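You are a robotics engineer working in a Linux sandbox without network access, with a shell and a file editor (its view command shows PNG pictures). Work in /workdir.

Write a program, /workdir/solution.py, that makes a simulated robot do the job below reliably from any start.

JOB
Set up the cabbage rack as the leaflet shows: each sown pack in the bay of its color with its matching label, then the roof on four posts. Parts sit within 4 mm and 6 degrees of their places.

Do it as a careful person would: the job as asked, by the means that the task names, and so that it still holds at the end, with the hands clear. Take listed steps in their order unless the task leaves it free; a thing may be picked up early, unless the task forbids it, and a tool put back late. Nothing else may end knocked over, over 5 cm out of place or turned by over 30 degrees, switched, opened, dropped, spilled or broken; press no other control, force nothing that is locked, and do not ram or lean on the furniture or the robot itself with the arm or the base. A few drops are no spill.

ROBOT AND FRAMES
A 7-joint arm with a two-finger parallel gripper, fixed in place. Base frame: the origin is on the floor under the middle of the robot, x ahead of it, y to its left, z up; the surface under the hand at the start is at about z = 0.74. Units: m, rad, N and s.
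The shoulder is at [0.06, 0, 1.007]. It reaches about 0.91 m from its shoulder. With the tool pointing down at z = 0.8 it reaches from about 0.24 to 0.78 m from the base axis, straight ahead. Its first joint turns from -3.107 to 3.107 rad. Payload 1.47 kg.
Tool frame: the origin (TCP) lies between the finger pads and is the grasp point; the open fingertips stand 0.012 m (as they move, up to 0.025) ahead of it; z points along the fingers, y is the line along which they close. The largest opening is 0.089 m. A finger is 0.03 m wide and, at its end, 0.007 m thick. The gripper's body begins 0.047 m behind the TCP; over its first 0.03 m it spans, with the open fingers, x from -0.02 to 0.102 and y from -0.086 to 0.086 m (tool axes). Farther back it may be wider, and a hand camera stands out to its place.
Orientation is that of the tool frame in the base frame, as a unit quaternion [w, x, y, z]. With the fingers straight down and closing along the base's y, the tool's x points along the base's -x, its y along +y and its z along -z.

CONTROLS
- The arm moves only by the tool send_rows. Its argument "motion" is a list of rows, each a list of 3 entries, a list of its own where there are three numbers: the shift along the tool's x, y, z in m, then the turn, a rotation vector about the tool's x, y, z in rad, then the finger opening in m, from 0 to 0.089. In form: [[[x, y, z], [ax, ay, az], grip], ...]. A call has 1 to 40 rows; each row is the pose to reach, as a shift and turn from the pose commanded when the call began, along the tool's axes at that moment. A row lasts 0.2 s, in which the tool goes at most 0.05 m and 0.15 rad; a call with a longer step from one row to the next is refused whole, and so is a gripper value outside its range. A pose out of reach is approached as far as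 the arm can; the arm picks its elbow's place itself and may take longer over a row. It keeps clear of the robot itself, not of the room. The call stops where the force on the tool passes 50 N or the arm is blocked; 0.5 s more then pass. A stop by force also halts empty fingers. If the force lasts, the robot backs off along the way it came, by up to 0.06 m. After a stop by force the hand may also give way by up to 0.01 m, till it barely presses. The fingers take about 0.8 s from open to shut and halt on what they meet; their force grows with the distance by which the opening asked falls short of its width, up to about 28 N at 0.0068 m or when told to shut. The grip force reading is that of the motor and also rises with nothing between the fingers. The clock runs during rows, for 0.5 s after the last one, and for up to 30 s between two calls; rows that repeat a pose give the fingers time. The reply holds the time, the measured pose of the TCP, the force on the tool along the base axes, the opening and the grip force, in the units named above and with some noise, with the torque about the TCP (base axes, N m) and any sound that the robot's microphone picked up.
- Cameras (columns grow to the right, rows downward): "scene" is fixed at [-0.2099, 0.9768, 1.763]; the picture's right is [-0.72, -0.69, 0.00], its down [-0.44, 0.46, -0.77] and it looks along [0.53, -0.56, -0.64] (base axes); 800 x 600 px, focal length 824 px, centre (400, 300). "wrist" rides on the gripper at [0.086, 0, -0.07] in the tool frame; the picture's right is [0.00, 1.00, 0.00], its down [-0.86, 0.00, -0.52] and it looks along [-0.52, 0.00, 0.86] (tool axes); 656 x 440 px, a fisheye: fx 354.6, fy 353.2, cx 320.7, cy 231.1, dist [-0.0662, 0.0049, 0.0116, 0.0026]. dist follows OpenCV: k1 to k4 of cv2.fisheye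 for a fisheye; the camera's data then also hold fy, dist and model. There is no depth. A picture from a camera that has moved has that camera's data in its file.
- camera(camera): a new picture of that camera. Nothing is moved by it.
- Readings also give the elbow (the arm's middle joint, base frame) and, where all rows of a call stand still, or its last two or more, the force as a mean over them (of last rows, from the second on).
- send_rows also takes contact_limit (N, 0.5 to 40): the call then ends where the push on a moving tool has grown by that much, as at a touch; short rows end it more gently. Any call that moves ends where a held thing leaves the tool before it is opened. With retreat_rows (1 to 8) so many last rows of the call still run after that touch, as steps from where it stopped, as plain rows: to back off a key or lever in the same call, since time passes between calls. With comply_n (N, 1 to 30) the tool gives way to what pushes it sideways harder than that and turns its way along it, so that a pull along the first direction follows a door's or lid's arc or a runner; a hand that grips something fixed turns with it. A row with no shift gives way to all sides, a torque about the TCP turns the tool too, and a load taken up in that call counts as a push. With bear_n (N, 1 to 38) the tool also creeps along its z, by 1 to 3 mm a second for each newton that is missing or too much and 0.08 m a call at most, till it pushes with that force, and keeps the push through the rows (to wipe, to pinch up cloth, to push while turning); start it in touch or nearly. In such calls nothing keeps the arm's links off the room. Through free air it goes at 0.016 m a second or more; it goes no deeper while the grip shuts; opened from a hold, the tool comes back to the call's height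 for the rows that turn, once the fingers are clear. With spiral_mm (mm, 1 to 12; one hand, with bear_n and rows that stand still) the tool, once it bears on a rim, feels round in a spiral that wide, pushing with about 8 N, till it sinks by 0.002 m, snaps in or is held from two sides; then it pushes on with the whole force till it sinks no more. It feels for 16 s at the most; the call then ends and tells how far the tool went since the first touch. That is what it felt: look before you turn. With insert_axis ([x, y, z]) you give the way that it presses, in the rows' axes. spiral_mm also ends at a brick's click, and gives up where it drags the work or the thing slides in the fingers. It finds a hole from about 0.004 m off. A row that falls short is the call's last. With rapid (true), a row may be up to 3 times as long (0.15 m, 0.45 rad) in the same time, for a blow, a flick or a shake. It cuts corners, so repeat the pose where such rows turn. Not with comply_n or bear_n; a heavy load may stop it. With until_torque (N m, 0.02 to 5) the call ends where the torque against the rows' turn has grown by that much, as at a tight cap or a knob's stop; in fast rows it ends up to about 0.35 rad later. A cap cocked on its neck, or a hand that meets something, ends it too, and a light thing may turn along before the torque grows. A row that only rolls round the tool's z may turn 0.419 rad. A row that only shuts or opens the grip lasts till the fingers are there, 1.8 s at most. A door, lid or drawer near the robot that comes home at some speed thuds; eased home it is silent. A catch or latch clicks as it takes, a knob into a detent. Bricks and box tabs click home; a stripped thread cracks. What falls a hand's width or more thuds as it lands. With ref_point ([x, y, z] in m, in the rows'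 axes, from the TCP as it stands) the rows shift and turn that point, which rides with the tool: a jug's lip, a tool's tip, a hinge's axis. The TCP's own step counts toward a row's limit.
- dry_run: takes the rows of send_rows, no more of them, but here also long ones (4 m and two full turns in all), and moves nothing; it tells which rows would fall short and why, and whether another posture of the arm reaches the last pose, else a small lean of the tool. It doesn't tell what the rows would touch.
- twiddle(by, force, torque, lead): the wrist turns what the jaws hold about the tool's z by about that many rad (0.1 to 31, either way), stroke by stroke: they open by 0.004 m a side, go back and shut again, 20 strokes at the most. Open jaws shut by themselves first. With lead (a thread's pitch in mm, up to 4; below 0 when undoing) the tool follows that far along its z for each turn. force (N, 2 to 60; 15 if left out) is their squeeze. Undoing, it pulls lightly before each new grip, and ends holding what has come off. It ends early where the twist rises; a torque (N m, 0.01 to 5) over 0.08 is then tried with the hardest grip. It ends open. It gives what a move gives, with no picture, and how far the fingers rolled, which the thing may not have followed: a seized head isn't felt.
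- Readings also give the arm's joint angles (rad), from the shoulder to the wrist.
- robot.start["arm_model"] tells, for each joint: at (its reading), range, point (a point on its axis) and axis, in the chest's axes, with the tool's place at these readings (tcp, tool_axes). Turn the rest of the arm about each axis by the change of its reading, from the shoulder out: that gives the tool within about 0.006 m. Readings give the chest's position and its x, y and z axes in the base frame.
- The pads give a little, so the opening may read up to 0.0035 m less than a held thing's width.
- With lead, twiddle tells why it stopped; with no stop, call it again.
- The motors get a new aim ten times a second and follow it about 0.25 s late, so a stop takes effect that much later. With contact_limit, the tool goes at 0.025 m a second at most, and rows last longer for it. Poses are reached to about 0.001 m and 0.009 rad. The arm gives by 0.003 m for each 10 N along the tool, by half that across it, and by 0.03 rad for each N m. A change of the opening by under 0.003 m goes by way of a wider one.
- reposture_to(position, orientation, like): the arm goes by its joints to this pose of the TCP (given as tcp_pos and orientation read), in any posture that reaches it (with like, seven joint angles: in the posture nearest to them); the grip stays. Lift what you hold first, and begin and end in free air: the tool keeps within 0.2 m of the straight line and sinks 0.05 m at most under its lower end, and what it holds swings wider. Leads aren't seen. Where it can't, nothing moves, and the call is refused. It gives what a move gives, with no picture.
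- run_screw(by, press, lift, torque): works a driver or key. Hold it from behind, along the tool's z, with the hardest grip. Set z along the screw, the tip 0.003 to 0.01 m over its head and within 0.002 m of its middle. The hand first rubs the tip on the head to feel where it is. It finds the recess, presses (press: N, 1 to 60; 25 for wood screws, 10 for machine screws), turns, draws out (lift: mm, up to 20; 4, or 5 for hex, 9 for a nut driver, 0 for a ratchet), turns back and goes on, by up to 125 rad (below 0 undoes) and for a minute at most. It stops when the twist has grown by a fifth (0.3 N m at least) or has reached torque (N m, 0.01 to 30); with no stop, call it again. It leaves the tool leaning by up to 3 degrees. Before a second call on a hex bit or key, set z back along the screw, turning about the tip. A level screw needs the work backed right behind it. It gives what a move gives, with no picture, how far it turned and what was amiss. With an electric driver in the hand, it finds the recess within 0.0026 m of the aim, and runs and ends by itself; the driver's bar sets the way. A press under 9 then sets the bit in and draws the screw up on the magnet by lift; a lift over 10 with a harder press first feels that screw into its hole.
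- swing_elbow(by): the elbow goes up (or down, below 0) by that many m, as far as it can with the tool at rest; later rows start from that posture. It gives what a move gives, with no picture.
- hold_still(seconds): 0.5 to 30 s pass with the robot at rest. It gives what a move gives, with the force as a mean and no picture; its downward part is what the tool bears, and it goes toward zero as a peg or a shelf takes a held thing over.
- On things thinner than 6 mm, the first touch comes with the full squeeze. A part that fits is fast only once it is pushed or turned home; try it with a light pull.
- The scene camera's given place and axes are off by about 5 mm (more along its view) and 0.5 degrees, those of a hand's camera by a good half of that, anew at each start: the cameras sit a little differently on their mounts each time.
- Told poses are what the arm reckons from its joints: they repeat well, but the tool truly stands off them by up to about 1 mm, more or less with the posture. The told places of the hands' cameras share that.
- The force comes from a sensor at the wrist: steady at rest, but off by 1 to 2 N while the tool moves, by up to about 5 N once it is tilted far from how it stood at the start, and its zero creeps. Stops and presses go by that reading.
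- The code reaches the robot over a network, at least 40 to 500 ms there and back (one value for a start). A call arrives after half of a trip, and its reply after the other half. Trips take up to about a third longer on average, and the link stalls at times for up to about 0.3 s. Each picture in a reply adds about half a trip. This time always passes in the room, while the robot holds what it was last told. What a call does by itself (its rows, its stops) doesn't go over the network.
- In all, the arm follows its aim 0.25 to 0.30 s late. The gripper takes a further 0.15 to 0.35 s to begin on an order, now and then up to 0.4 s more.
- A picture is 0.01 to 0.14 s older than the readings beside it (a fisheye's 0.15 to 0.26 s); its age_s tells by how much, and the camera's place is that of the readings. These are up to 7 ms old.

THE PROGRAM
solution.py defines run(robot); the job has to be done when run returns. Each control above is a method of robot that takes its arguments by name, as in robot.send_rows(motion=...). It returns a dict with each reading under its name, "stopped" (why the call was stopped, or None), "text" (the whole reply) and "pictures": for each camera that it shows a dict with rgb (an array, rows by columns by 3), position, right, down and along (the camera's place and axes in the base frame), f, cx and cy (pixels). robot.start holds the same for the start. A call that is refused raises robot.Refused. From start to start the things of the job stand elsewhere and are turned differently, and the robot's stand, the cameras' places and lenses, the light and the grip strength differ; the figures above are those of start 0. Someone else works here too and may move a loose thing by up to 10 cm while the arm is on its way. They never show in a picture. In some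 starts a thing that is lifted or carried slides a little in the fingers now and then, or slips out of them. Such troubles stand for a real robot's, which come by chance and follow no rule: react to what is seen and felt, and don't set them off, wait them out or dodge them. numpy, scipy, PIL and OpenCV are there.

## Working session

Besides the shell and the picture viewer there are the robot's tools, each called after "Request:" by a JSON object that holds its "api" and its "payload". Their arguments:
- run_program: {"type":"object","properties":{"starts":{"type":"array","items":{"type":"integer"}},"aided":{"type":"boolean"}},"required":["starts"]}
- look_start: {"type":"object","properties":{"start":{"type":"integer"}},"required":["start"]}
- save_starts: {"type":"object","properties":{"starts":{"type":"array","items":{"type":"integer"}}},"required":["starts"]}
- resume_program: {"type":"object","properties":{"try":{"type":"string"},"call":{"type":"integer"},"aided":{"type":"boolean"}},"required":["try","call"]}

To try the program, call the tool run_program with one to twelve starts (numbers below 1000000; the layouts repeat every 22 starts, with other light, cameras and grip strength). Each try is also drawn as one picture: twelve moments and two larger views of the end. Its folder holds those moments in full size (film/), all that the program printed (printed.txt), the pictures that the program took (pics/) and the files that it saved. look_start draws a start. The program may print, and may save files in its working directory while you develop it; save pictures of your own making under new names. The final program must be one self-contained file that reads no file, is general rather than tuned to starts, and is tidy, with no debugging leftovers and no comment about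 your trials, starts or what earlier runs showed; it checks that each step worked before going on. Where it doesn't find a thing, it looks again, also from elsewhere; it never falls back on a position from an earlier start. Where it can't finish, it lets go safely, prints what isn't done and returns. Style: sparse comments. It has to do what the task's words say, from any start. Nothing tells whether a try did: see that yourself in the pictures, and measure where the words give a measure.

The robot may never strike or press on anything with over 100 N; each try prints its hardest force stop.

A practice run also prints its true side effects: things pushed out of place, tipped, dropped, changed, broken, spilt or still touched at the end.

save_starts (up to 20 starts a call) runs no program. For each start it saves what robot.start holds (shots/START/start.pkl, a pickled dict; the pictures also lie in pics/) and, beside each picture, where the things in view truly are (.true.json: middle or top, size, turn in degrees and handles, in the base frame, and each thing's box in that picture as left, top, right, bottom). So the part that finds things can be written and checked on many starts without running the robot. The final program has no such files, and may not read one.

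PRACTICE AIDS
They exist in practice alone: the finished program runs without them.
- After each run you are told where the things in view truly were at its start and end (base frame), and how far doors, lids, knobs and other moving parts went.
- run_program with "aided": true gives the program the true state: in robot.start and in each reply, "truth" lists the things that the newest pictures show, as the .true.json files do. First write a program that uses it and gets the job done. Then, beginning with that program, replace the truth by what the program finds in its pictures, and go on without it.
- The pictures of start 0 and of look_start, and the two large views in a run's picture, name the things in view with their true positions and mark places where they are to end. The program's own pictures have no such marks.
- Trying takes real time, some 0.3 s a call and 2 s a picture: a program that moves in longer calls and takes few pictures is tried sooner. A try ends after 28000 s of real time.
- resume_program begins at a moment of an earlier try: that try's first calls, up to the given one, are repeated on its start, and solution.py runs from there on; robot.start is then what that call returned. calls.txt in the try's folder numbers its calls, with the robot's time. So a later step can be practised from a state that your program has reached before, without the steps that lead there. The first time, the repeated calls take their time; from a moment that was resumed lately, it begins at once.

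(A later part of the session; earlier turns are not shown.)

```bash
cd /workdir && cat src/p2_arm.py src/p3_job.py
```

```text
# ---------------------------------------------------------------- the arm

FLIP = np.diag([1.0, -1.0, -1.0])
SHOULDER = np.array([0.06, 0.0, 1.007])
ARM_LENGTH, HAND_LENGTH, WRIST_OFFSET = 0.649, 0.247, 0.076
CAMERA_AT = np.array([0.086, 0.0, -0.07])
OPEN = 0.089


class Setback(Exception):
    """A step did not work out."""


def tool(heading, lean=0.0, roll=0.0):
    """Tool axes: fingers down and the camera's side toward `heading`, then the fingers leant that way."""
    return turn(heading * UP) @ turn([roll, -lean, 0]) @ FLIP


def tool_angles(R):
    heading = np.arctan2(R[1, 0] + R[0, 1], R[0, 0] - R[1, 1])
    roll, lean, _ = turn_vector(turn(-heading * UP) @ R @ FLIP)
    return np.array([heading, -lean, roll])


def azimuth(point):
    return heading_of(point - SHOULDER)


def radius(point):
    return np.hypot(*(point - SHOULDER)[:2])


def wrist_of(pose):
    return pose.p - HAND_LENGTH * pose.R[:, 2]


def spare_reach(pose):
    """By how much a pose lies within the arm's reach, toward its outer or its inner limit."""
    v = wrist_of(pose) - SHOULDER
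    along = v @ pose.R[:, 2]
    across = np.sqrt(max(v @ v - along ** 2, 0))
    return min(ARM_LENGTH - np.hypot(across - WRIST_OFFSET, along), np.hypot(v[0], v[1]) - 0.2)


def wrist_twist(pose):
    """About how far the last joint is from the middle of its range."""
    return wrap(tool_angles(pose.R)[0] - azimuth(wrist_of(pose)))


def within_reach(pose, spare=0.01):
    for _ in range(40):
        if spare_reach(pose) >= spare:
            break
        outward = heading_vector(azimuth(wrist_of(pose)))
        pose = pose.shifted((0.01 if radius(wrist_of(pose)) < 0.3 else -0.01) * outward)
    return pose


def box_distance(points, boxes):
    middle, half = boxes.mean(axis=1), (boxes[:, 1] - boxes[:, 0]) / 2
    d = np.abs(points[:, None].astype(np.float32) - middle) - half
    return (np.linalg.norm(np.maximum(d, 0), axis=2) + np.minimum(d.max(axis=2), 0)).min(initial=1.0)


def clearance(pose, gap, obstacles, load=None):
    """The least distance of the hand from the bench and the obstacles, and of its load from the obstacles."""
    boxes = hand_boxes(gap)
    middle, half = boxes.mean(axis=1), (boxes[:, 1] - boxes[:, 0]) / 2
    least = (pose(middle)[:, 2] - half @ np.abs(pose.R[2])).min() - TABLE
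    points = pose.local(obstacles)
    near = (np.abs(points - (0.03, 0, -0.14)) < (0.11, 0.12, 0.2)).all(axis=1)
    least = min(least, box_distance(points[near], boxes))
    if load is not None:
        held, size = load
        points, box = held.local(points), corners_of(size)[None]
        least = min(least, box_distance(points[((points > box[0, 0] - 0.03) & (points < box[0, 1] + 0.03)).all(axis=1)], box))
    return min(least, 0.03)


class Arm:
    def __init__(self, robot):
        self.robot, self.grip = robot, OPEN
        self.read(robot.start)

    def read(self, reply, aim=None):
        w, x, y, z = reply['orientation']
        self.pose = Pose(reply['tcp_pos'], Rotation.from_quat([x, y, z, w]).as_matrix())
        self.gap, self.joints = reply['finger_gap'], np.array(reply['joint angles'])
        self.force = np.array(reply['ft_force'])
        # Rows count from the commanded pose, which is not told; it is followed here and drawn toward the readings.
        if aim is None or aim.distance(self.pose) > 0.003 or aim.angle(self.pose) > 0.025:
            self.aim = self.pose
        else:
            self.aim = Pose(aim.p + 0.3 * (self.pose.p - aim.p), aim.R @ turn(0.3 * turn_vector(aim.R.T @ self.pose.R)))

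    def follow(self, poses, **options):
        """Runs through the poses, one a row; tells whether it got to the end without a stop."""
        for first in range(0, len(poses), 40):
            part = poses[first:first + 40]
            steps = [self.aim.inverse() @ pose for pose in part]
            rows = [[step.p.tolist(), turn_vector(step.R).tolist(), float(self.grip)] for step in steps]
            reply = self.robot.send_rows(motion=rows, **options)
            self.read(reply, None if reply['stopped'] else part[-1])
            if reply['stopped'] or self.pose.distance(part[-1]) > 0.006 or self.pose.angle(part[-1]) > 0.04:
                'as much as was asked' in str(reply['stopped']) or note('   STOP', reply['stopped'], self.pose.p, part[-1].p, self.force, self.gap, self.joints)  # DEV
                return False
        return True

    def route(self, goals, step=0.035, swing=0.12):
        """Rows through the goals, in arcs about the shoulder, with the hand turning the way that the last joint allows."""
        poses, here = [], self.aim
        twist = -self.joints[6] + wrap(wrist_twist(here) + self.joints[6])
        for goal in goals:
            before, after = (np.r_[radius(pose.p), pose.p[2], azimuth(pose.p), tool_angles(pose.R)] for pose in (here, goal))
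            change = np.r_[after[:2] - before[:2], wrap(after[2:] - before[2:])]
            twist += change[3] - wrap(azimuth(wrist_of(goal)) - azimuth(wrist_of(here)))
            if abs(twist) > np.pi + 0.3 or (abs(twist) > np.pi and abs(change[3]) > 0.6):
                change[3] += wrap(twist) - twist
                twist = wrap(twist)
            length = np.linalg.norm([*change[:2], change[2] * max(before[0], after[0])])
            count = int(np.ceil(max(length / step, np.abs(change[3:]).sum() / swing, 1e-6)))
            for r, z, side, *angles in before + np.outer(np.arange(1, count + 1) / count, change):
                poses.append(Pose([*(SHOULDER + r * heading_vector(side))[:2], z], tool(*angles)))
            here = goal
        return poses

    def move(self, *goals, step=0.035):
        poses = self.route(goals, step)
        if not self.follow(poses + 2 * poses[-1:]):
            raise Setback('the arm was stopped on its way')

    def shift(self, by, step=0.02):
        self.move(self.aim.shifted(by), step=step)

    def feel(self, goal, limit, step=0.005):
        """Moves slowly and stops at a touch; tells whether it touched."""
        return not self.follow(self.route([goal], step), contact_limit=limit)

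        if opening != self.grip:
            self.grip = opening
            self.follow(3 * [self.aim])

    def settle(self):
        self.read(self.robot.hold_still(seconds=0.5), self.aim)

    def square_elbow(self):
        """Brings the elbow back over the line from the shoulder to the hand; for free air only."""
        x, y, z, w = Rotation.from_matrix(self.aim.R).as_quat()
        like = [float(azimuth(self.aim.p)), 0.0, 0.0, 1.7, 0.0, 1.4, float(-wrist_twist(self.aim))]
        self.read(self.robot.reposture_to(position=self.aim.p.tolist(), orientation=[w, x, y, z], like=like))
        note('   reposture', self.joints)  # DEV


# ---------------------------------------------------------------- the bench

SIZES = {'rack': RACK_SIZE, 'roof': ROOF_SIZE, 'post block': POST_BLOCK_SIZE, 'label block': LABEL_BLOCK_SIZE,
         **{colour: PACK_SIZE for colour in COLOURS}}
SHAPES = {**{name: box_points(size, 0.005 if name in COLOURS else 0.008) for name, size in SIZES.items()},
          'label': box_points(LABEL_SIZE, 0.006),
          'post': np.vstack([np.vstack([r * heading_vector(a) + np.outer(span(lo, hi, 0.006), UP) for a in np.arange(6) * np.pi / 3])
                             for r, lo, hi in ((POST_RADIUS, 0, POST_SHAFT), (0.005, POST_SHAFT, POST_LENGTH))]),
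          'leaflet': np.vstack([lattice(span(-0.215, 0.215, 0.01), *(k * LEAFLET_SLOPE[1:])) for k in span(0, 1, 0.03)])}
SHAPES['roof'] = np.vstack([SHAPES['roof'], box_points(BAR_SIZE, 0.008)])


class Bench:
    """What is known of the things on the bench, and the looks and moves that keep clear of them."""

    def __init__(self, robot):
        self.robot, self.arm = robot, Arm(robot)
        self.grey, self.fix = None, np.zeros(6)
        self.at = {}
        self.bays, self.label_seats, self.post_seats = {}, {}, [0, 1, 2, 3]
        self.packs_in, self.labels_in, self.posts_in = set(), set(), set()
        self.held, self.holding, self.roof_on, self.ground = None, None, False, None

    def model(self, name):
        if name == 'rack':
            model = rack_model([self.bays[colour] for colour in self.packs_in], self.posts_in)
            for colour in self.packs_in:
                model.include(pack_model(colour), self.at['rack'].inverse() @ self.at[colour], 0.25)
        elif name == 'post block':
            model = post_block_model(self.post_seats)
        else:
            model = pack_model(name) if name in COLOURS else {'roof': roof_model, 'label block': label_block_model}[name]()
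        if name == 'label block':
            model.solids = [(Pose([x, 0, BLOCK_FLOOR]), (0.024, 0.008, 0.102)) for x in LABEL_SEATS]
        if name == 'rack' or name in self.packs_in:
            solids = [(self.at[c], PACK_SIZE) for c in self.packs_in] + [(self.slot(c), LABEL_SIZE) for c in self.labels_in]
            model.solids = [(self.at[name].inverse() @ pose, size) for pose, size in solids + [(self.hole(k), POST_SIZE) for k in self.posts_in]]
        return model

    def bay(self, colour):
        return self.at['rack'] @ Pose([(self.bays[colour] - 2) * BAY_PITCH, 0, RACK_FLOOR])

    def hole(self, k):
        return self.at['rack'] @ Pose([*HOLES[k], RACK_FLOOR])

    def slot(self, colour):
        return self.at[colour] @ Pose([0, SLOT_Y, SLOT_FLOOR])

    def stored_label(self, colour):
        return self.at['label block'] @ Pose([LABEL_SEATS[self.label_seats[colour]], 0, BLOCK_FLOOR])

    def stored_post(self, k):
        return self.at['post block'] @ Pose([POST_SEATS[k], 0, BLOCK_FLOOR])

    def obstacles(self, *without):
        things = {name: pose(SHAPES[name]) for name, pose in self.at.items()}
        things.update({('label', c): self.stored_label(c)(SHAPES['label']) for c in self.label_seats})
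        things.update({('label', c): self.slot(c)(SHAPES['label']) for c in self.labels_in})
        things.update({('post', k): self.hole(k)(SHAPES['post']) for k in self.posts_in})
        if 'post block' in self.at:
            things.update({('stored post', k): self.stored_post(k)(SHAPES['post']) for k in self.post_seats})
        return np.vstack([np.zeros((0, 3))] + [points for name, points in things.items() if name not in without])

    def travel(self, goal, *without):
        """Takes the hand and its load to a pose by the lowest way that is clear."""
        arm, obstacles = self.arm, self.obstacles(*without)
        start = arm.aim
        ends = [clearance(pose, arm.gap, obstacles, self.held) for pose in (start, goal)]
        low, high = sorted((start.p[2], goal.p[2]))
        best = None
        for height, inward in [(None, 0)] + [(high + up, inward) for up in (0, 0.03, 0.06, 0.1, 0.15, 0.22) for inward in (0, 0.08)]:
            goals = [goal]
            if height is not None:
                over = [within_reach(pose.shifted((height - pose.p[2]) * UP), min(0.01, spare_reach(pose))) for pose in (start, goal)]
                drawn = [within_reach(pose.shifted(-inward * heading_vector(azimuth(pose.p)))) for pose in over]
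                goals = [over[0], *(drawn if inward else []), over[1], goal]
            poses = arm.route(goals, 0.015, 0.12)
            merit = min(spare_reach(pose) for pose in poses) - min(0.004, spare_reach(start), spare_reach(goal)) + 1e-4
            for pose in poses:
                if best is not None and merit < best[0]:
                    break
                wanted = min(0.012, *[end - 0.001 + 0.15 * np.hypot(*(pose.p - at.p)[:2]) for end, at in zip(ends, (start, goal))])
                merit = min(merit, clearance(pose, arm.gap, obstacles, self.held) - wanted)
            if best is None or merit > best[0]:
                best = merit, goals
            if merit >= 0:
                break
        if best[0] < 0: note('   tight way', best[0], ends, goal.p)  # DEV
        if best[0] < -0.008 or ends[1] < 0.001:
            raise Setback('no clear way')
        arm.move(*best[1])

    def go_up(self):
        side = azimuth(self.arm.aim.p)
        self.travel(Pose(SHOULDER + 0.5 * heading_vector(side) + 0.12 * UP, tool(side)))

    def limber_up(self):
        if abs(self.arm.joints[2]) > 0.8 and not self.held:
            self.go_up()
            self.arm.square_elbow()

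    def look(self):
        picture = self.robot.camera(camera='wrist')['pictures']['wrist']
        return View(picture, self.grey, self.fix, self.arm.pose, self.arm.gap)

    def without_load(self, view):
        if self.held:
            view.cover((self.arm.pose @ self.held[0])(box_points(self.held[1], 0.02)))
        return view

    def look_at(self, point, height, back=0.0, heading=None):
        """A picture of a point from about `height` above it and `back` before it, or as near to that as can be."""
        heading = azimuth(point) if heading is None else heading
        obstacles, options = self.obstacles(), []
        for further, higher, off in itertools.product((0, 0.04, 0.08, 0.14, 0.2, -0.04, -0.08, -0.12), (0, 0.04, 0.1), (0, -10, -20, 10)):
            eye = point + (height + higher) * UP - (back + further) * heading_vector(heading)
            R = tool(heading, np.arctan2(back + further, height + higher) + (24 + off) * DEG)
            options.append((abs(further) + higher + 0.002 * abs(off), Pose(eye - R @ CAMERA_AT, R)))
        for _, pose in sorted(options, key=lambda option: option[0]):
            if spare_reach(pose) > 0.015 and clearance(pose, self.arm.gap, obstacles, self.held) > 0.02:
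                self.travel(pose)
                return self.without_load(self.look())
        raise Setback('no place to look from')

    def taken(self, name):
        others = [n for n in self.at if n in SIZES and n != name]
        return [(self.at[n], SIZES[n]) for n in others if n in ('rack', 'roof') or ('block' in n and 'block' in name)]

    def spot(self, name, view, centre, within):
        """Searches a picture for a thing that stands on the bench; gives the best pose and a score, over 1 if sure."""
        model = self.model(name)
        pose, score = search(view, model, centre, within, taken=self.taken(name))
        pose, quality = fit([view], model, pose)
        sure = score > 0.5 and quality > 0.5 and agreement(view, model, pose) > 0.72
        return self.facing(name, pose), sure + 0.6 * score + 0.3 * quality

    def facing(self, name, pose):
        """Of the two ways that a two-sided thing can be read, the one known before, else that of the rack."""
        like = self.at.get(name, self.at.get('rack'))
        if name in COLOURS or name == 'rack' or like is None or pose.R[:, 0] @ like.R[:, 0] >= 0:
            return pose
        return pose @ Pose(np.zeros(3), turn(np.pi * UP))

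    def measure(self, name, view):
        """Updates a thing's pose from a picture, also if it has been moved; tells whether it was seen."""
        model, known = self.model(name), self.at[name]
        near, _ = search(view, model, known.p, 0.03, known.yaw + np.arange(-12, 13, 3) * DEG)
        fits = [fit([view], model, start) for start in (known, near)]
        scores = [(quality, agreement(view, model, pose)) for pose, quality in fits]
        best = int(sum(scores[1]) > sum(scores[0]) + 0.03)
        pose, (quality, score) = fits[best][0], scores[best]
        note('   measure', name, best, quality, score, (pose.p - known.p) * 1000, wrap(pose.yaw - known.yaw) / DEG, off_truth(name, pose))  # DEV
        if quality < 0.55 or score < 0.72 or pose.distance(known) > 0.006:
            pose, score = self.spot(name, view, known.p, 0.16)
            note('   searched', name, score, (pose.p - known.p) * 1000)  # DEV
            if score < 1:
                return False
        self.place(name, pose)
        return True

    def place(self, name, pose):
        if name == 'rack':
            for colour in self.packs_in:
                self.at[colour] = pose @ self.at['rack'].inverse() @ self.at[colour]
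        self.at[name] = pose

    def survey(self, names):
        """Sweeps the bench from above till the named things are found; gives the picture that shows each best."""
        found = {name: (0.0, None, None) for name in names}
        middle = azimuth(self.at['rack'].p if 'rack' in self.at else self.arm.pose.p)
        sweeps = [(middle + side * DEG, 0.42) for side in (0, 38, -34, 20, -20, 60, -55, 90, -85) if abs(middle + side * DEG) < 2.2]
        followed = set()
        for count in range(len(sweeps) + len(names)):
            doubtful = [name for name in names if found[name][0] < (1.65 if count < 5 else 1)]
            hints = [name for name in doubtful if name not in followed and count >= 3]
            if hints:
                followed.add(hints[0])
                heading, out = azimuth(found[hints[0]][1].p), np.clip(radius(found[hints[0]][1].p) - 0.15, 0.42, 0.66)
            elif doubtful and sweeps:
                heading, out = sweeps.pop(0)
            else:
                break
            self.travel(Pose(SHOULDER + out * heading_vector(heading) + 0.1 * UP, tool(heading, 40 * DEG)))
            view = self.without_load(self.look())
            for name in names:
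                pose, score = self.spot(name, view, SHOULDER + (out + 0.13) * heading_vector(heading), 0.42)
                if score > found[name][0]:
                    found[name] = score, pose, view
                    if score > 1:
                        self.place(name, pose)
            note('survey', heading / DEG, out, *['%s %.2f' % (n[:3], f[0]) for n, f in found.items()])  # DEV
        missing = [name for name in names if found[name][0] < 1]
        if missing:
            raise Setback('not found: ' + ', '.join(missing))
        return {name: found[name][2] for name in names}

    def locate(self, name, height=0.26):
        """Looks at a thing from close by; if it is not there, from higher up and then all over the bench."""
        for rise in (0, 0.14, None):
            if rise is None:
                self.survey([name])
            view = self.look_at(self.at[name].p + 0.04 * UP, height + (rise or 0))
            if self.measure(name, view):
                return view
        raise Setback(name + ' not found')

    def get_to_know(self):
        """Finds everything, and the hand camera's true place on its mount."""
        arm = self.arm
        self.grey = bench_grey(self.robot.start['pictures']['wrist']['rgb'])
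        first = View(self.robot.start['pictures']['wrist'], self.grey, hand=arm.pose)
        pose, score = self.spot('rack', first, arm.pose.p, 0.5)
        arm.move(within_reach(Pose([*arm.pose.p[:2], 1.1], arm.aim.R)))
        if score < 1:
            self.survey(['rack'])
        else:
            self.at['rack'] = pose
        views = self.survey(list(SIZES))
        rack = self.at['rack']
        view = self.look_at(rack([0, 0.04, 0.04]), 0.4)
        if not self.measure('rack', view):
            view = self.locate('rack', 0.4)
        rack = self.at['rack']
        self.at['leaflet'], _ = search(view, leaflet_model(), rack([0, 0.17, 0]), 0.14, rack.yaw + np.arange(-30, 31, 2) * DEG)
        self.calibrate(view)
        for name in set(SIZES) - {'rack'}:
            views[name].correct(self.fix)
            pose, score = self.spot(name, views[name], self.at[name].p, 0.04)
            if score > 1:
                self.at[name] = pose
        self.ground = cv2.convexHull(np.vstack([self.at[name](SHAPES[name])[:, :2] for name in SIZES]).astype(np.float32))

    def calibrate(self, overview):
        rack, model, views = self.at['rack'], self.model('rack'), [overview]
        back = rack.yaw + np.pi / 2
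        for heading, lean, height in ((90, 0, 0.25), (0, 0, 0.17), (-90, 0, 0.25), (0, 30, 0.17)):
            self.travel(within_reach(Pose(rack([0, -0.03, height]), tool(back + heading * DEG, lean * DEG)), 0.03))
            views.append(self.look())
        fix = self.fix.copy()
        pose, quality = fit(views, model, rack, reach=0.008, fix=fix)
        note('calibrated', fix * 1000, quality, off_truth('rack', pose))  # DEV
        if quality < 0.7:
            raise Setback('the pictures of the rack do not agree')
        self.fix, self.at['rack'] = fix, pose
        tags = [pose(lattice((k - 2) * BAY_PITCH + span(-0.018, 0.018, 0.006), -0.068, RACK_SIZE[2])) for k in range(5)]
        self.bays = match_colours([overview, views[-1]], tags, COLOURS)


def match_colours(views, places, colours):
    """Which of the places, each a set of points, shows which colour."""
    shares = np.nan_to_num([[[view.share(c, points) for points in places] for c in colours] for view in views]).max(axis=0)
    order = max(itertools.permutations(range(len(places)), len(colours)), key=lambda o: shares[range(len(colours)), o].sum())
    note('   colours', order, shares[range(len(colours)), order])  # DEV
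    if shares[range(len(colours)), order].min() < 0.06:
        raise Setback('the colours could not be told')
    return dict(zip(colours, order))
```

```bash
cd /workdir && cat src/p4_steps.py src/dev.py
```

```text
# ---------------------------------------------------------------- the job

class Job(Bench):
    def take(self, grasp, name, size, pose, width):
        """Goes in to a grasp and shuts on a thing of about the given width."""
        arm = self.arm
        if arm.feel(grasp, 5):
            arm.shift(-0.03 * grasp.R[:, 2])
            raise Setback('the fingers met something on the way to the ' + name)
        opening = arm.grip
        if name in self.at:
            if not self.measure(name, self.look()) or self.at[name].distance(pose) > 0.005 or self.at[name].angle(pose) > 5 * DEG:
                arm.shift(-0.05 * grasp.R[:, 2])
                raise Setback('the %s is not where it was' % name)
            pose = self.at[name]
        arm.set_grip(0.0)
        note('   gripped', name, arm.gap, arm.force)  # DEV
        if not width[0] <= arm.gap <= width[1]:
            arm.set_grip(opening)
            arm.shift(-0.04 * grasp.R[:, 2])
            raise Setback('the fingers missed the ' + name)
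        self.held, self.holding = (arm.pose.inverse() @ pose, size), name

    def release(self, opening, away):
        self.arm.set_grip(opening)
        self.held = None
        self.arm.shift(away, 0.012)

    @property
    def load(self):
        return self.arm.pose @ self.held[0]

    def hand_for(self, pose):
        """The hand's pose that puts its load at a pose."""
        return pose @ self.held[0].inverse()

    def lower(self, to, limit):
        """Lowers the load till it rests; gives its height over the pose where it should."""
        arm = self.arm
        goal = Pose(arm.aim.p + to.p - self.load.p, arm.aim.R)
        if not arm.feel(goal.shifted(0.006 * UP), limit):
            arm.feel(goal.shifted(-0.005 * UP), limit, 0.0012)
        note('   lowered', (self.load.p - to.p) * 1000, arm.force, arm.gap)  # DEV
        return self.load.p[2] - to.p[2]

    # ---- packs

    def pack_grasp(self, colour, obstacles):
        """The upright grasp that takes a pack straight to its bay, with an opening and its clearance."""
        pack = self.at[colour]
        grasp = Pose(pack([0, 0, PACK_SIZE[2] + 0.006]), tool(pack.yaw + np.pi / 2))
        if spare_reach(grasp.shifted(0.08 * UP)) < 0.008:
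            return grasp, OPEN, -1.0
        options = [(min(clearance(grasp, gap, obstacles), (gap - PACK_SIZE[0]) / 2), gap) for gap in (0.066, 0.06, 0.055, 0.05)]
        room, gap = max(options)
        return grasp, gap, room

    def far_grasp(self, colour, obstacles):
        """The least slanted grasp on a pack that the arm can reach, with an opening."""
        pack = self.at[colour]
        surface, options = pack(SHAPES[colour]), []
        for along, lean, side, sign in itertools.product((0, -0.02, 0.02, -0.04, 0.04, -0.046, 0.046), range(0, 62, 4), range(-60, 61, 6), (1, -1)):
            z = np.sin(lean * DEG) * heading_vector(azimuth(pack.p) + side * DEG) - np.cos(lean * DEG) * UP
            slant = np.arcsin(abs(z @ pack.R[:, 0]))
            y = sign * unit(pack.R[:, 0] - z * (z @ pack.R[:, 0]))
            R = np.array([np.cross(y, z), y, z]).T
            tips = pack([0, along, PACK_SIZE[2] - 0.016 - 0.021 * abs(y[2])])
            grasp = Pose(tips - 0.023 * z, R)
            if slant < 40 * DEG and R[2, 0] > -0.2 and (lean or not side) and spare_reach(grasp) > -0.005 and abs(wrist_twist(grasp)) < 2.9:
                options.append((slant / DEG + 0.15 * lean + 120 * abs(along), grasp))
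        for _, grasp in sorted(options, key=lambda option: option[0]):
            points = grasp.local(surface)
            between = points[(abs(points[:, 0]) < 0.016) & (points[:, 2] < 0.023), 1]
            grasp = grasp.shifted((between.max() + between.min()) / 2 * grasp.R[:, 1])
            if spare_reach(grasp) < 0.005:
                continue
            for play in (0.028, 0.02, 0.012):
                gap = min(OPEN, np.ptp(between) + play)
                if all(clearance(grasp.shifted(-back * grasp.R[:, 2]), gap, obstacles) > 0.004 and
                       clearance(grasp.shifted(-back * grasp.R[:, 2]), gap, surface) > 0.002 for back in (0, 0.025, 0.05)):
                    return grasp, gap
        raise Setback('the %s pack cannot be reached' % colour)

    def see_held_pack(self, colour, guesses=()):
        """Measures where the pack sits in the fingers; gives the picture with the pack blanked out."""
        view, model = self.look(), pack_model(colour)
        starts = [self.load, *guesses]
        starts += [self.load @ Pose([0, y, z]) for y, z in ((0, -0.008), (0.008, 0), (-0.008, 0))]
        fits = [fit([view], model, start, LOOSE, pivot=PACK_SIZE[2] * UP) for start in starts]
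        pose, quality = max(fits, key=lambda f: f[1] + agreement(view, model, f[0]) - 3 * f[0].distance(self.load))
        note('   held', colour, quality, agreement(view, model, pose), self.load.local(pose.p) * 1000, turn_vector(self.load.R.T @ pose.R) / DEG, off_truth(colour, pose))  # DEV
        if quality < 0.5 or agreement(view, model, pose) < 0.6 or self.arm.gap < 0.02:
            raise Setback('the %s pack is not seen in the fingers' % colour)
        self.held = self.arm.pose.inverse() @ pose, PACK_SIZE
        return self.without_load(view)

    def free_place(self, colour):
        """A place on the bench where the held pack can be set down and taken again upright."""
        obstacles, origin, options = self.obstacles(colour), self.at[colour], []
        for r, side, yaw in itertools.product((0.64, 0.59, 0.54, 0.48), range(-30, 31, 5), range(-180, 180, 15)):
            p = SHOULDER + r * heading_vector(azimuth(origin.p) + side * DEG)
            place = Pose.standing(*p[:2], origin.yaw + yaw * DEG)
            corners = place(outline(0.021, 0.062, 0, 1))[:, :2]
            if all(cv2.pointPolygonTest(self.ground, tuple(c), False) >= 0 for c in corners):
                options.append((place.distance(origin) + 0.001 * abs(yaw), place))
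        for room in (0.022, 0.01):
            for _, place in sorted(options, key=lambda option: option[0]):
                hand, again = self.hand_for(place), Pose(place([0, 0, PACK_SIZE[2] + 0.006]), tool(place.yaw + np.pi / 2))
                if (min(spare_reach(hand), spare_reach(hand.shifted(0.08 * UP))) > 0.02
                        and max(abs(wrist_twist(hand)), abs(wrist_twist(again))) < 2.7
                        and clearance(hand, OPEN, obstacles) > 0.004
                        and clearance(again, 0.066, obstacles, (again.inverse() @ place, PACK_SIZE)) > room):
                    return place
        raise Setback('no free place for the %s pack' % colour)

    def fetch_pack(self, colour):
        """Brings a pack that cannot be taken upright to where it can."""
        arm = self.arm
        self.locate(colour, 0.22)
        for _ in range(3):
            grasp, gap = self.far_grasp(colour, self.obstacles(colour))
            before = self.at[colour]
            note('   far grasp', before.local(grasp.p) * 1000, tool_angles(before.R.T @ grasp.R) / DEG, gap, spare_reach(grasp))  # DEV
            arm.set_grip(gap)
            self.travel(grasp.shifted(-0.055 * grasp.R[:, 2]))
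            if not self.measure(colour, self.look()):
                self.locate(colour)
            elif self.at[colour].distance(before) < 0.006 and self.at[colour].angle(before) < 5 * DEG:
                break
        else:
            raise Setback('the %s pack does not stay in place' % colour)
        pack = self.at[colour]
        self.take(pack @ before.inverse() @ grasp, colour, PACK_SIZE, pack, (0.03, 0.065))
        arm.shift(0.02 * UP - 0.008 * heading_vector(azimuth(pack.p)), 0.008)
        square = turn_vector(turn_between(self.load.R[:, 0], arm.pose.R[:, 1] * np.sign(arm.pose.R[:, 1] @ self.load.R[:, 0])))
        pivot = arm.pose([0, 0, 0.01])
        self.see_held_pack(colour, [Pose(pivot, turn(k * square)) @ Pose(-pivot) @ self.load for k in (0.33, 0.67, 1)])
        place = self.free_place(colour)
        self.travel(self.hand_for(place.shifted(0.02 * UP)), colour)
        self.see_held_pack(colour)
        arm.move(self.hand_for(place.shifted(0.015 * UP)))
        self.lower(place, 4)
        self.at[colour] = place
        self.release(min(OPEN, arm.gap + 0.025), -0.05 * arm.aim.R[:, 2] + 0.01 * UP)

    def pick_pack(self, colour):
        arm = self.arm
        for _ in range(4):
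            grasp, gap, room = self.pack_grasp(colour, self.obstacles(colour))
            if room < 0.003:
                self.fetch_pack(colour)
                continue
            before = self.at[colour]
            arm.set_grip(gap)
            self.travel(grasp.shifted(0.045 * UP))
            if not self.measure(colour, self.look()):
                self.locate(colour)
            elif self.at[colour].distance(before) < 0.01 and self.at[colour].angle(before) < 8 * DEG:
                grasp = self.pack_grasp(colour, self.obstacles(colour))[0]
                arm.move(grasp.shifted(0.028 * UP))
                self.take(grasp, colour, PACK_SIZE, self.at[colour], (0.036, 0.046))
                arm.shift(0.03 * UP, 0.01)
                return
        raise Setback('the %s pack could not be taken' % colour)

    def place_pack(self, colour):
        arm = self.arm
        for _ in range(4):
            before = self.bay(colour)
            self.travel(self.hand_for(before.shifted(0.072 * UP)), colour)
            if not self.measure('rack', self.see_held_pack(colour)):
                self.locate('rack', 0.35)
                continue
            bay = self.bay(colour)
            if bay.distance(before) > 0.01 or self.load.angle(bay) > 10 * DEG:
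                continue
            arm.move(self.hand_for(bay.shifted(0.068 * UP)))
            if self.lower(bay, 5) < 0.005:
                self.at[colour] = bay
                self.release(0.051, 0.05 * UP)
                return
            arm.move(Pose([*arm.aim.p[:2], self.hand_for(bay).p[2] + 0.07], arm.aim.R), step=0.01)
        raise Setback('the %s pack does not go into its bay' % colour)

    def check_pack(self, colour, view):
        bay = self.bay(colour)
        pose, quality = fit([view], self.model(colour), self.at[colour], LOOSE / 3, pivot=PACK_SIZE[2] * UP)
        note('   in bay', colour, quality, bay.local(pose.p) * 1000, turn_vector(bay.R.T @ pose.R) / DEG, off_truth(colour, pose))  # DEV
        if quality < 0.5 or pose.distance(bay) > 0.004 or pose.angle(bay) > 5 * DEG:
            return False
        self.at[colour] = pose
        return True

    def do_pack(self, colour):
        if not self.held:
            self.pick_pack(colour)
        self.place_pack(colour)
        if not self.check_pack(colour, self.look()):
            raise Setback('the %s pack does not sit in its bay' % colour)
        self.packs_in.add(colour)

    def next_pack(self, colours):
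        return max(colours, key=lambda c: (round(self.pack_grasp(c, self.obstacles(c))[2], 3), -radius(self.at[c].p)))

    # ---- labels

    def read_labels(self):
        block = self.at['label block']
        for _ in range(3):
            heading = min(block.yaw + np.pi / 2, block.yaw - np.pi / 2, key=lambda h: abs(wrap(h - azimuth(block.p))))
            view = self.look_at(block.p + 0.06 * UP, 0.2, -0.09, heading)
            if not self.measure('label block', view):
                self.locate('label block')
            elif self.at['label block'].distance(block) < 0.02:
                break
            block = self.at['label block']
        faces = [self.at['label block'](lattice(x + span(-0.012, 0.012, 0.001), 0, span(0.04, 0.108, 0.002))) for x in LABEL_SEATS]
        self.label_seats = match_colours([view], faces, [c for c in COLOURS if c not in self.labels_in])

    def label_grasp(self, colour):
        label, obstacles, options = self.stored_label(colour), self.obstacles(('label', colour)), []
        for heading in (label.yaw, label.yaw + np.pi):
            grasp = Pose(label([0, 0, LABEL_SIZE[2] - 0.012]), tool(heading))
            there = self.slot(colour) @ label.inverse() @ grasp
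            room = min(clearance(pose.shifted(up * UP), 0.022, obstacles) for pose in (grasp, there) for up in (0, 0.05))
            options.append((round(room, 3), -max(abs(wrist_twist(grasp)), abs(wrist_twist(there))), len(options), grasp))
        return max(options)[-1]

    def pick_label(self, colour):
        arm = self.arm
        arm.set_grip(0.022)
        for _ in range(4):
            before, grasp = self.stored_label(colour), self.label_grasp(colour)
            self.travel(grasp.shifted(0.075 * UP))
            if not self.measure('label block', self.look()):
                self.locate('label block')
            label = self.stored_label(colour)
            if label.distance(before) < 0.01 and label.angle(before) < 8 * DEG:
                grasp = label @ before.inverse() @ grasp
                arm.move(grasp.shifted(0.045 * UP))
                self.take(grasp, colour + ' label', LABEL_SIZE, label, (0.001, 0.004))
                del self.label_seats[colour]
                arm.shift(0.045 * UP, 0.01)
                return
        raise Setback('the %s label could not be taken' % colour)

    def place_label(self, colour):
        arm, depth = self.arm, PACK_SIZE[2] - SLOT_FLOOR
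        for _ in range(3):
            self.travel(self.hand_for(self.slot(colour).shifted((depth + 0.015) * UP)))
            view = self.without_load(self.look())
            self.measure('rack', view)
            self.check_pack(colour, view)
            slot = self.slot(colour)
            arm.move(self.hand_for(slot.shifted((depth + 0.006) * UP)))
            if self.lower(slot, 3) < 0.006:
                self.release(0.012, 0.06 * UP)
                self.labels_in.add(colour)
                return
            arm.shift(0.015 * UP)
        raise Setback('the %s label does not go into its slot' % colour)

    def do_label(self, colour):
        if not self.held:
            self.pick_label(colour)
        self.place_label(colour)

    # ---- posts

    def post_grasp(self, seat, k):
        post, obstacles, options = self.stored_post(seat), self.obstacles(('stored post', seat)), []
        point = post([0, 0, POST_SHAFT - 0.014])
        for lean, side in itertools.product((15, 20, 25, 30, 36, 42), range(-60, 61, 10)):
            grasp = Pose(point, tool(azimuth(point) + side * DEG, lean * DEG))
            there = self.hole(k)([0, 0, POST_SHAFT + 0.045])
            if min(spare_reach(grasp.shifted(0.06 * UP)), spare_reach(Pose(there, tool(azimuth(there), lean * DEG)))) > 0.012:
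                room = min(clearance(grasp.shifted(up * UP), 0.034, obstacles) for up in (0, 0.02, 0.04))
                options.append((min(room, 0.008) * 1e4 - lean - 0.2 * abs(side), len(options), grasp))
        if not options:
            raise Setback('the post cannot be reached')
        return max(options)[-1]

    def pick_post(self, seat, k):
        arm = self.arm
        arm.set_grip(0.034)
        for _ in range(4):
            before, grasp = self.stored_post(seat), self.post_grasp(seat, k)
            self.travel(within_reach(grasp.shifted(0.08 * UP)))
            if not self.measure('post block', self.look()):
                self.locate('post block', 0.36)
            post = self.stored_post(seat)
            if post.distance(before) < 0.01 and post.angle(before) < 8 * DEG:
                grasp = grasp.shifted(post.p - before.p)
                arm.move(grasp.shifted(0.066 * UP))
                self.take(grasp, 'post', POST_SIZE, post, (0.012, 0.019))
                self.post_seats.remove(seat)
                arm.shift(0.046 * UP, 0.008)
                return
        raise Setback('the post could not be taken')

    def see_held_post(self):
        view, pose = self.look(), self.load
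        pose, quality = fit([view], post_model(), pose, np.array([0.001, 0.001, 0.001, 0.05, 0.05, 1e-5]), 0.008, pose.local(self.arm.pose.p))
        note('   held post', quality, (pose.p - self.load.p) * 1000, pose.tilt / DEG, off_truth('post', pose))  # DEV
        if quality < 0.3 or self.arm.gap < 0.01:
            raise Setback('the post is not seen in the fingers')
        self.held = self.arm.pose.inverse() @ pose, POST_SIZE
        return self.without_load(view)

    def place_post(self, k):
        arm, depth = self.arm, RACK_SIZE[2] - RACK_FLOOR
        for _ in range(4):
            hole = self.hole(k)
            facing = turn(wrap(azimuth(hole.p) - tool_angles(arm.aim.R)[0]) * UP)
            upright = facing @ turn_between(self.load.R[:, 2], UP) @ self.load.R
            self.travel(self.hand_for(Pose(hole.p + (depth + 0.012) * UP - 0.022 * hole.R[:, 1], upright)))
            if not self.measure('rack', self.see_held_post()):
                self.locate('rack', 0.42)
                continue
            if self.hole(k).distance(hole) > 0.008 or self.load.tilt > 1.0 * DEG:
                continue
            hole = self.hole(k)
            arm.shift(hole.p + (depth + 0.006) * UP - self.load.p)
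            if not arm.feel(arm.aim.shifted(hole.p + (depth - 0.008) * UP - self.load.p), 4, 0.0015) and self.lower(hole, 8) < 0.005:
                self.release(0.034, 0.065 * UP)
                self.posts_in.add(k)
                return
            arm.shift((hole.p[2] + depth + 0.01 - self.load.p[2]) * UP, 0.008)
        raise Setback('the post does not go into its hole')

    def do_post(self, k):
        if len(self.post_seats) == 4:
            self.locate('post block', 0.36)
        if not self.held:
            self.pick_post(self.post_seats[0], k)
        self.place_post(k)

    # ---- roof

    def do_roof(self):
        arm = self.arm
        self.locate('rack', 0.4)
        arm.set_grip(0.06)
        for _ in range(4):
            before = self.at['roof']
            grasp = Pose(before([0, 0, 0.041]), tool(before.yaw + np.pi / 2))
            self.travel(grasp.shifted(0.08 * UP))
            if not self.measure('roof', self.look()):
                self.locate('roof')
            roof = self.at['roof']
            if roof.distance(before) < 0.01 and roof.angle(before) < 8 * DEG:
                break
        grasp = roof @ before.inverse() @ grasp
        arm.move(grasp.shifted(0.03 * UP))
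        self.take(grasp, 'roof', (*ROOF_SIZE[:2], BAR_SIZE[2]), roof, (0.016, 0.024))
        arm.shift(0.03 * UP, 0.008)
        seat = self.at['rack'] @ Pose((RACK_FLOOR + POST_SHAFT) * UP)
        self.travel(self.hand_for(seat.shifted(0.04 * UP)), 'roof')
        pose, quality = fit([self.look()], roof_model(), self.load, LOOSE, pivot=0.03 * UP)
        note('   held roof', quality, self.load.local(pose.p) * 1000, turn_vector(self.load.R.T @ pose.R) / DEG, off_truth('roof', pose))  # DEV
        self.held = arm.pose.inverse() @ pose, self.held[1]
        arm.move(self.hand_for(seat.shifted(0.03 * UP)))
        self.lower(seat, 6)
        self.at['roof'] = seat
        self.release(0.05, 0.06 * UP)
        self.roof_on = True

    def next_step(self):
        if not self.bays:
            return self.get_to_know,
        if len(self.packs_in) < 5:
            return self.do_pack, self.holding if self.held else self.next_pack([c for c in COLOURS if c not in self.packs_in])
        if len(self.labels_in) < 5:
            return (self.do_label, next(c for c in COLOURS if c not in self.labels_in)) if self.label_seats else (self.read_labels,)
        if len(self.posts_in) < 4:
            return self.do_post, min(set(range(4)) - self.posts_in)
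        return None if self.roof_on else (self.do_roof,)

    def recover(self):
        arm = self.arm
        arm.settle()
        if self.held and arm.gap < 0.001:
            fell, self.held = self.load, None
            note('LOST', self.holding, fell.p)  # DEV
            arm.shift(0.05 * UP)
            self.look(); self.robot.camera(camera='scene')  # DEV
            note('LOST at', [(t['centre'], t['yaw'], t['tilt']) for t in _TRUTH if self.holding.split()[0] in t['name'] and ('label' in t['name']) == ('label' in self.holding)])  # DEV
            if self.holding not in COLOURS:
                raise RuntimeError('lost')
            self.at[self.holding] = Pose.standing(*fell.p[:2], fell.yaw)
            if not self.measure(self.holding, self.look_at(self.at[self.holding].p, 0.28)):
                raise RuntimeError('lost')
        else:
            arm.shift(0.03 * UP)

    def complete(self):
        setbacks = 0
        while self.next_step():
            step, *what = self.next_step()
            checkpoint(self, step.__name__, *what)  # DEV
            try:
                self.limber_up()
                step(*what)
            except (Setback, self.robot.Refused) as trouble:
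                note('SETBACK', trouble)  # DEV
                setbacks += 1
                if setbacks > 4:
                    raise
                checkpoint(self, 'recover')  # DEV
                self.recover()


def run(robot):
    job = Job(robot)
    restore(job)  # DEV
    job.complete()




import pickle, traceback, time
_LOG, _TRUTH, _NOTES, _T = [], [], [], [0]
def _fmt(v):
    if isinstance(v, np.ndarray): return '[' + ' '.join(('%.3f' if np.abs(v).max(initial=0) < 1.2 and len(v) == 3 and abs(v[2]) > .7 and False else '%.3g') % x for x in np.round(v, 4).ravel()) + ']'
    if isinstance(v, (float, np.floating)): return '%.3g' % v
    if isinstance(v, list) and v and isinstance(v[0], float): return _fmt(np.array(v))
    return str(v)[:220]
def note(*a):
    _NOTES.append('%d %.0fs ' % (len(_LOG) + _N0[0], _T[0]) + ' '.join(_fmt(v) for v in a))
def off_truth(name, pose):
    full, h = {'rack': ('rack base', .02), 'roof': ('rack roof', .017), 'post': ('roof post', .103), 'post block': ('post block', .02), 'label block': ('label block', .018)}.get(name, (name + ' cell pack', .029))
    if name.endswith(' label'): full, h = name[:-6] + ' stake label', .05
    c = pose([0, 0, h]); T = [t for t in _TRUTH if t['name'] == full]
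    if not T: return ''
    t = min(T, key=lambda t: np.linalg.norm(c - t['centre']))
    return 'T[%.1f %.1f %.1f y%.1f t%d]' % (*((c - t['centre']) * 1000), wrap(2 * (pose.yaw - t['yaw'] * DEG)) / 2 / DEG, t['tilt'])
_STATES, _RESUME = [], None
def _src(v):
    if isinstance(v, Pose): return 'Pose(%s, %s)' % (_src(v.p), _src(v.R))
    if isinstance(v, np.ndarray): return 'np.array(%r, "%s")' % (v.tolist(), v.dtype)
    if isinstance(v, dict): return '{' + ', '.join(_src(k) + ': ' + _src(x) for k, x in v.items()) + '}'
    if isinstance(v, (list, tuple, set)): return type(v).__name__ + '([' + ', '.join(map(_src, v)) + '])'
    return repr(v.item() if isinstance(v, np.generic) else v)
def checkpoint(job, *what):
    note('STEP', *what)
    _STATES.append('%d %s' % (len(_LOG) + _N0[0], _src([{k: v for k, v in o.__dict__.items() if k not in ('robot', 'arm')} for o in (job, job.arm)])))
def restore(job):
    if _RESUME: job.__dict__.update(_RESUME[0]); job.arm.__dict__.update(_RESUME[1])
_N0 = [0]
class _Spy:
    def __init__(s, robot): s._r = robot; s.start = robot.start; s.Refused = robot.Refused
    def __getattr__(s, name):
        f = getattr(s._r, name)
        def call(**kw):
            r = f(**kw); c = dict(r); _T[0] = r.get('t', _T[0])
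            if r.get('truth'): _TRUTH[:] = r['truth'] if isinstance(r['truth'], list) else r['truth']['things']
            c['pictures'] = {k: {**p, 'rgb': cv2.imencode('.png', p['rgb'])[1]} for k, p in r.get('pictures', {}).items()}
            _LOG.append((name, kw, c))
            if any('sound' in k or 'heard' in k for k in r): note('   SOUND', [v for k, v in r.items() if 'sound' in k or 'heard' in k])
            return r
        return call
_run = run
def run(robot):
    t0 = time.process_time()
    try:
        _run(_Spy(robot))
    except Exception as e:
        note('CRASH', repr(e), [(f.name, f.lineno) for f in traceback.extract_tb(e.__traceback__)][3:]); print('CRASH', repr(e)); open('crash.txt', 'w').write(traceback.format_exc())
        _Spy(robot).camera(camera='wrist'); _Spy(robot).camera(camera='scene')
    finally:
        note('cpu', time.process_time() - t0)
        pickle.dump((robot.start, _LOG), open('log.pkl', 'wb')); open('states.txt', 'w').write('\n'.join(_STATES)); open('notes.txt', 'w').write('\n'.join(_NOTES) + '\n')
```

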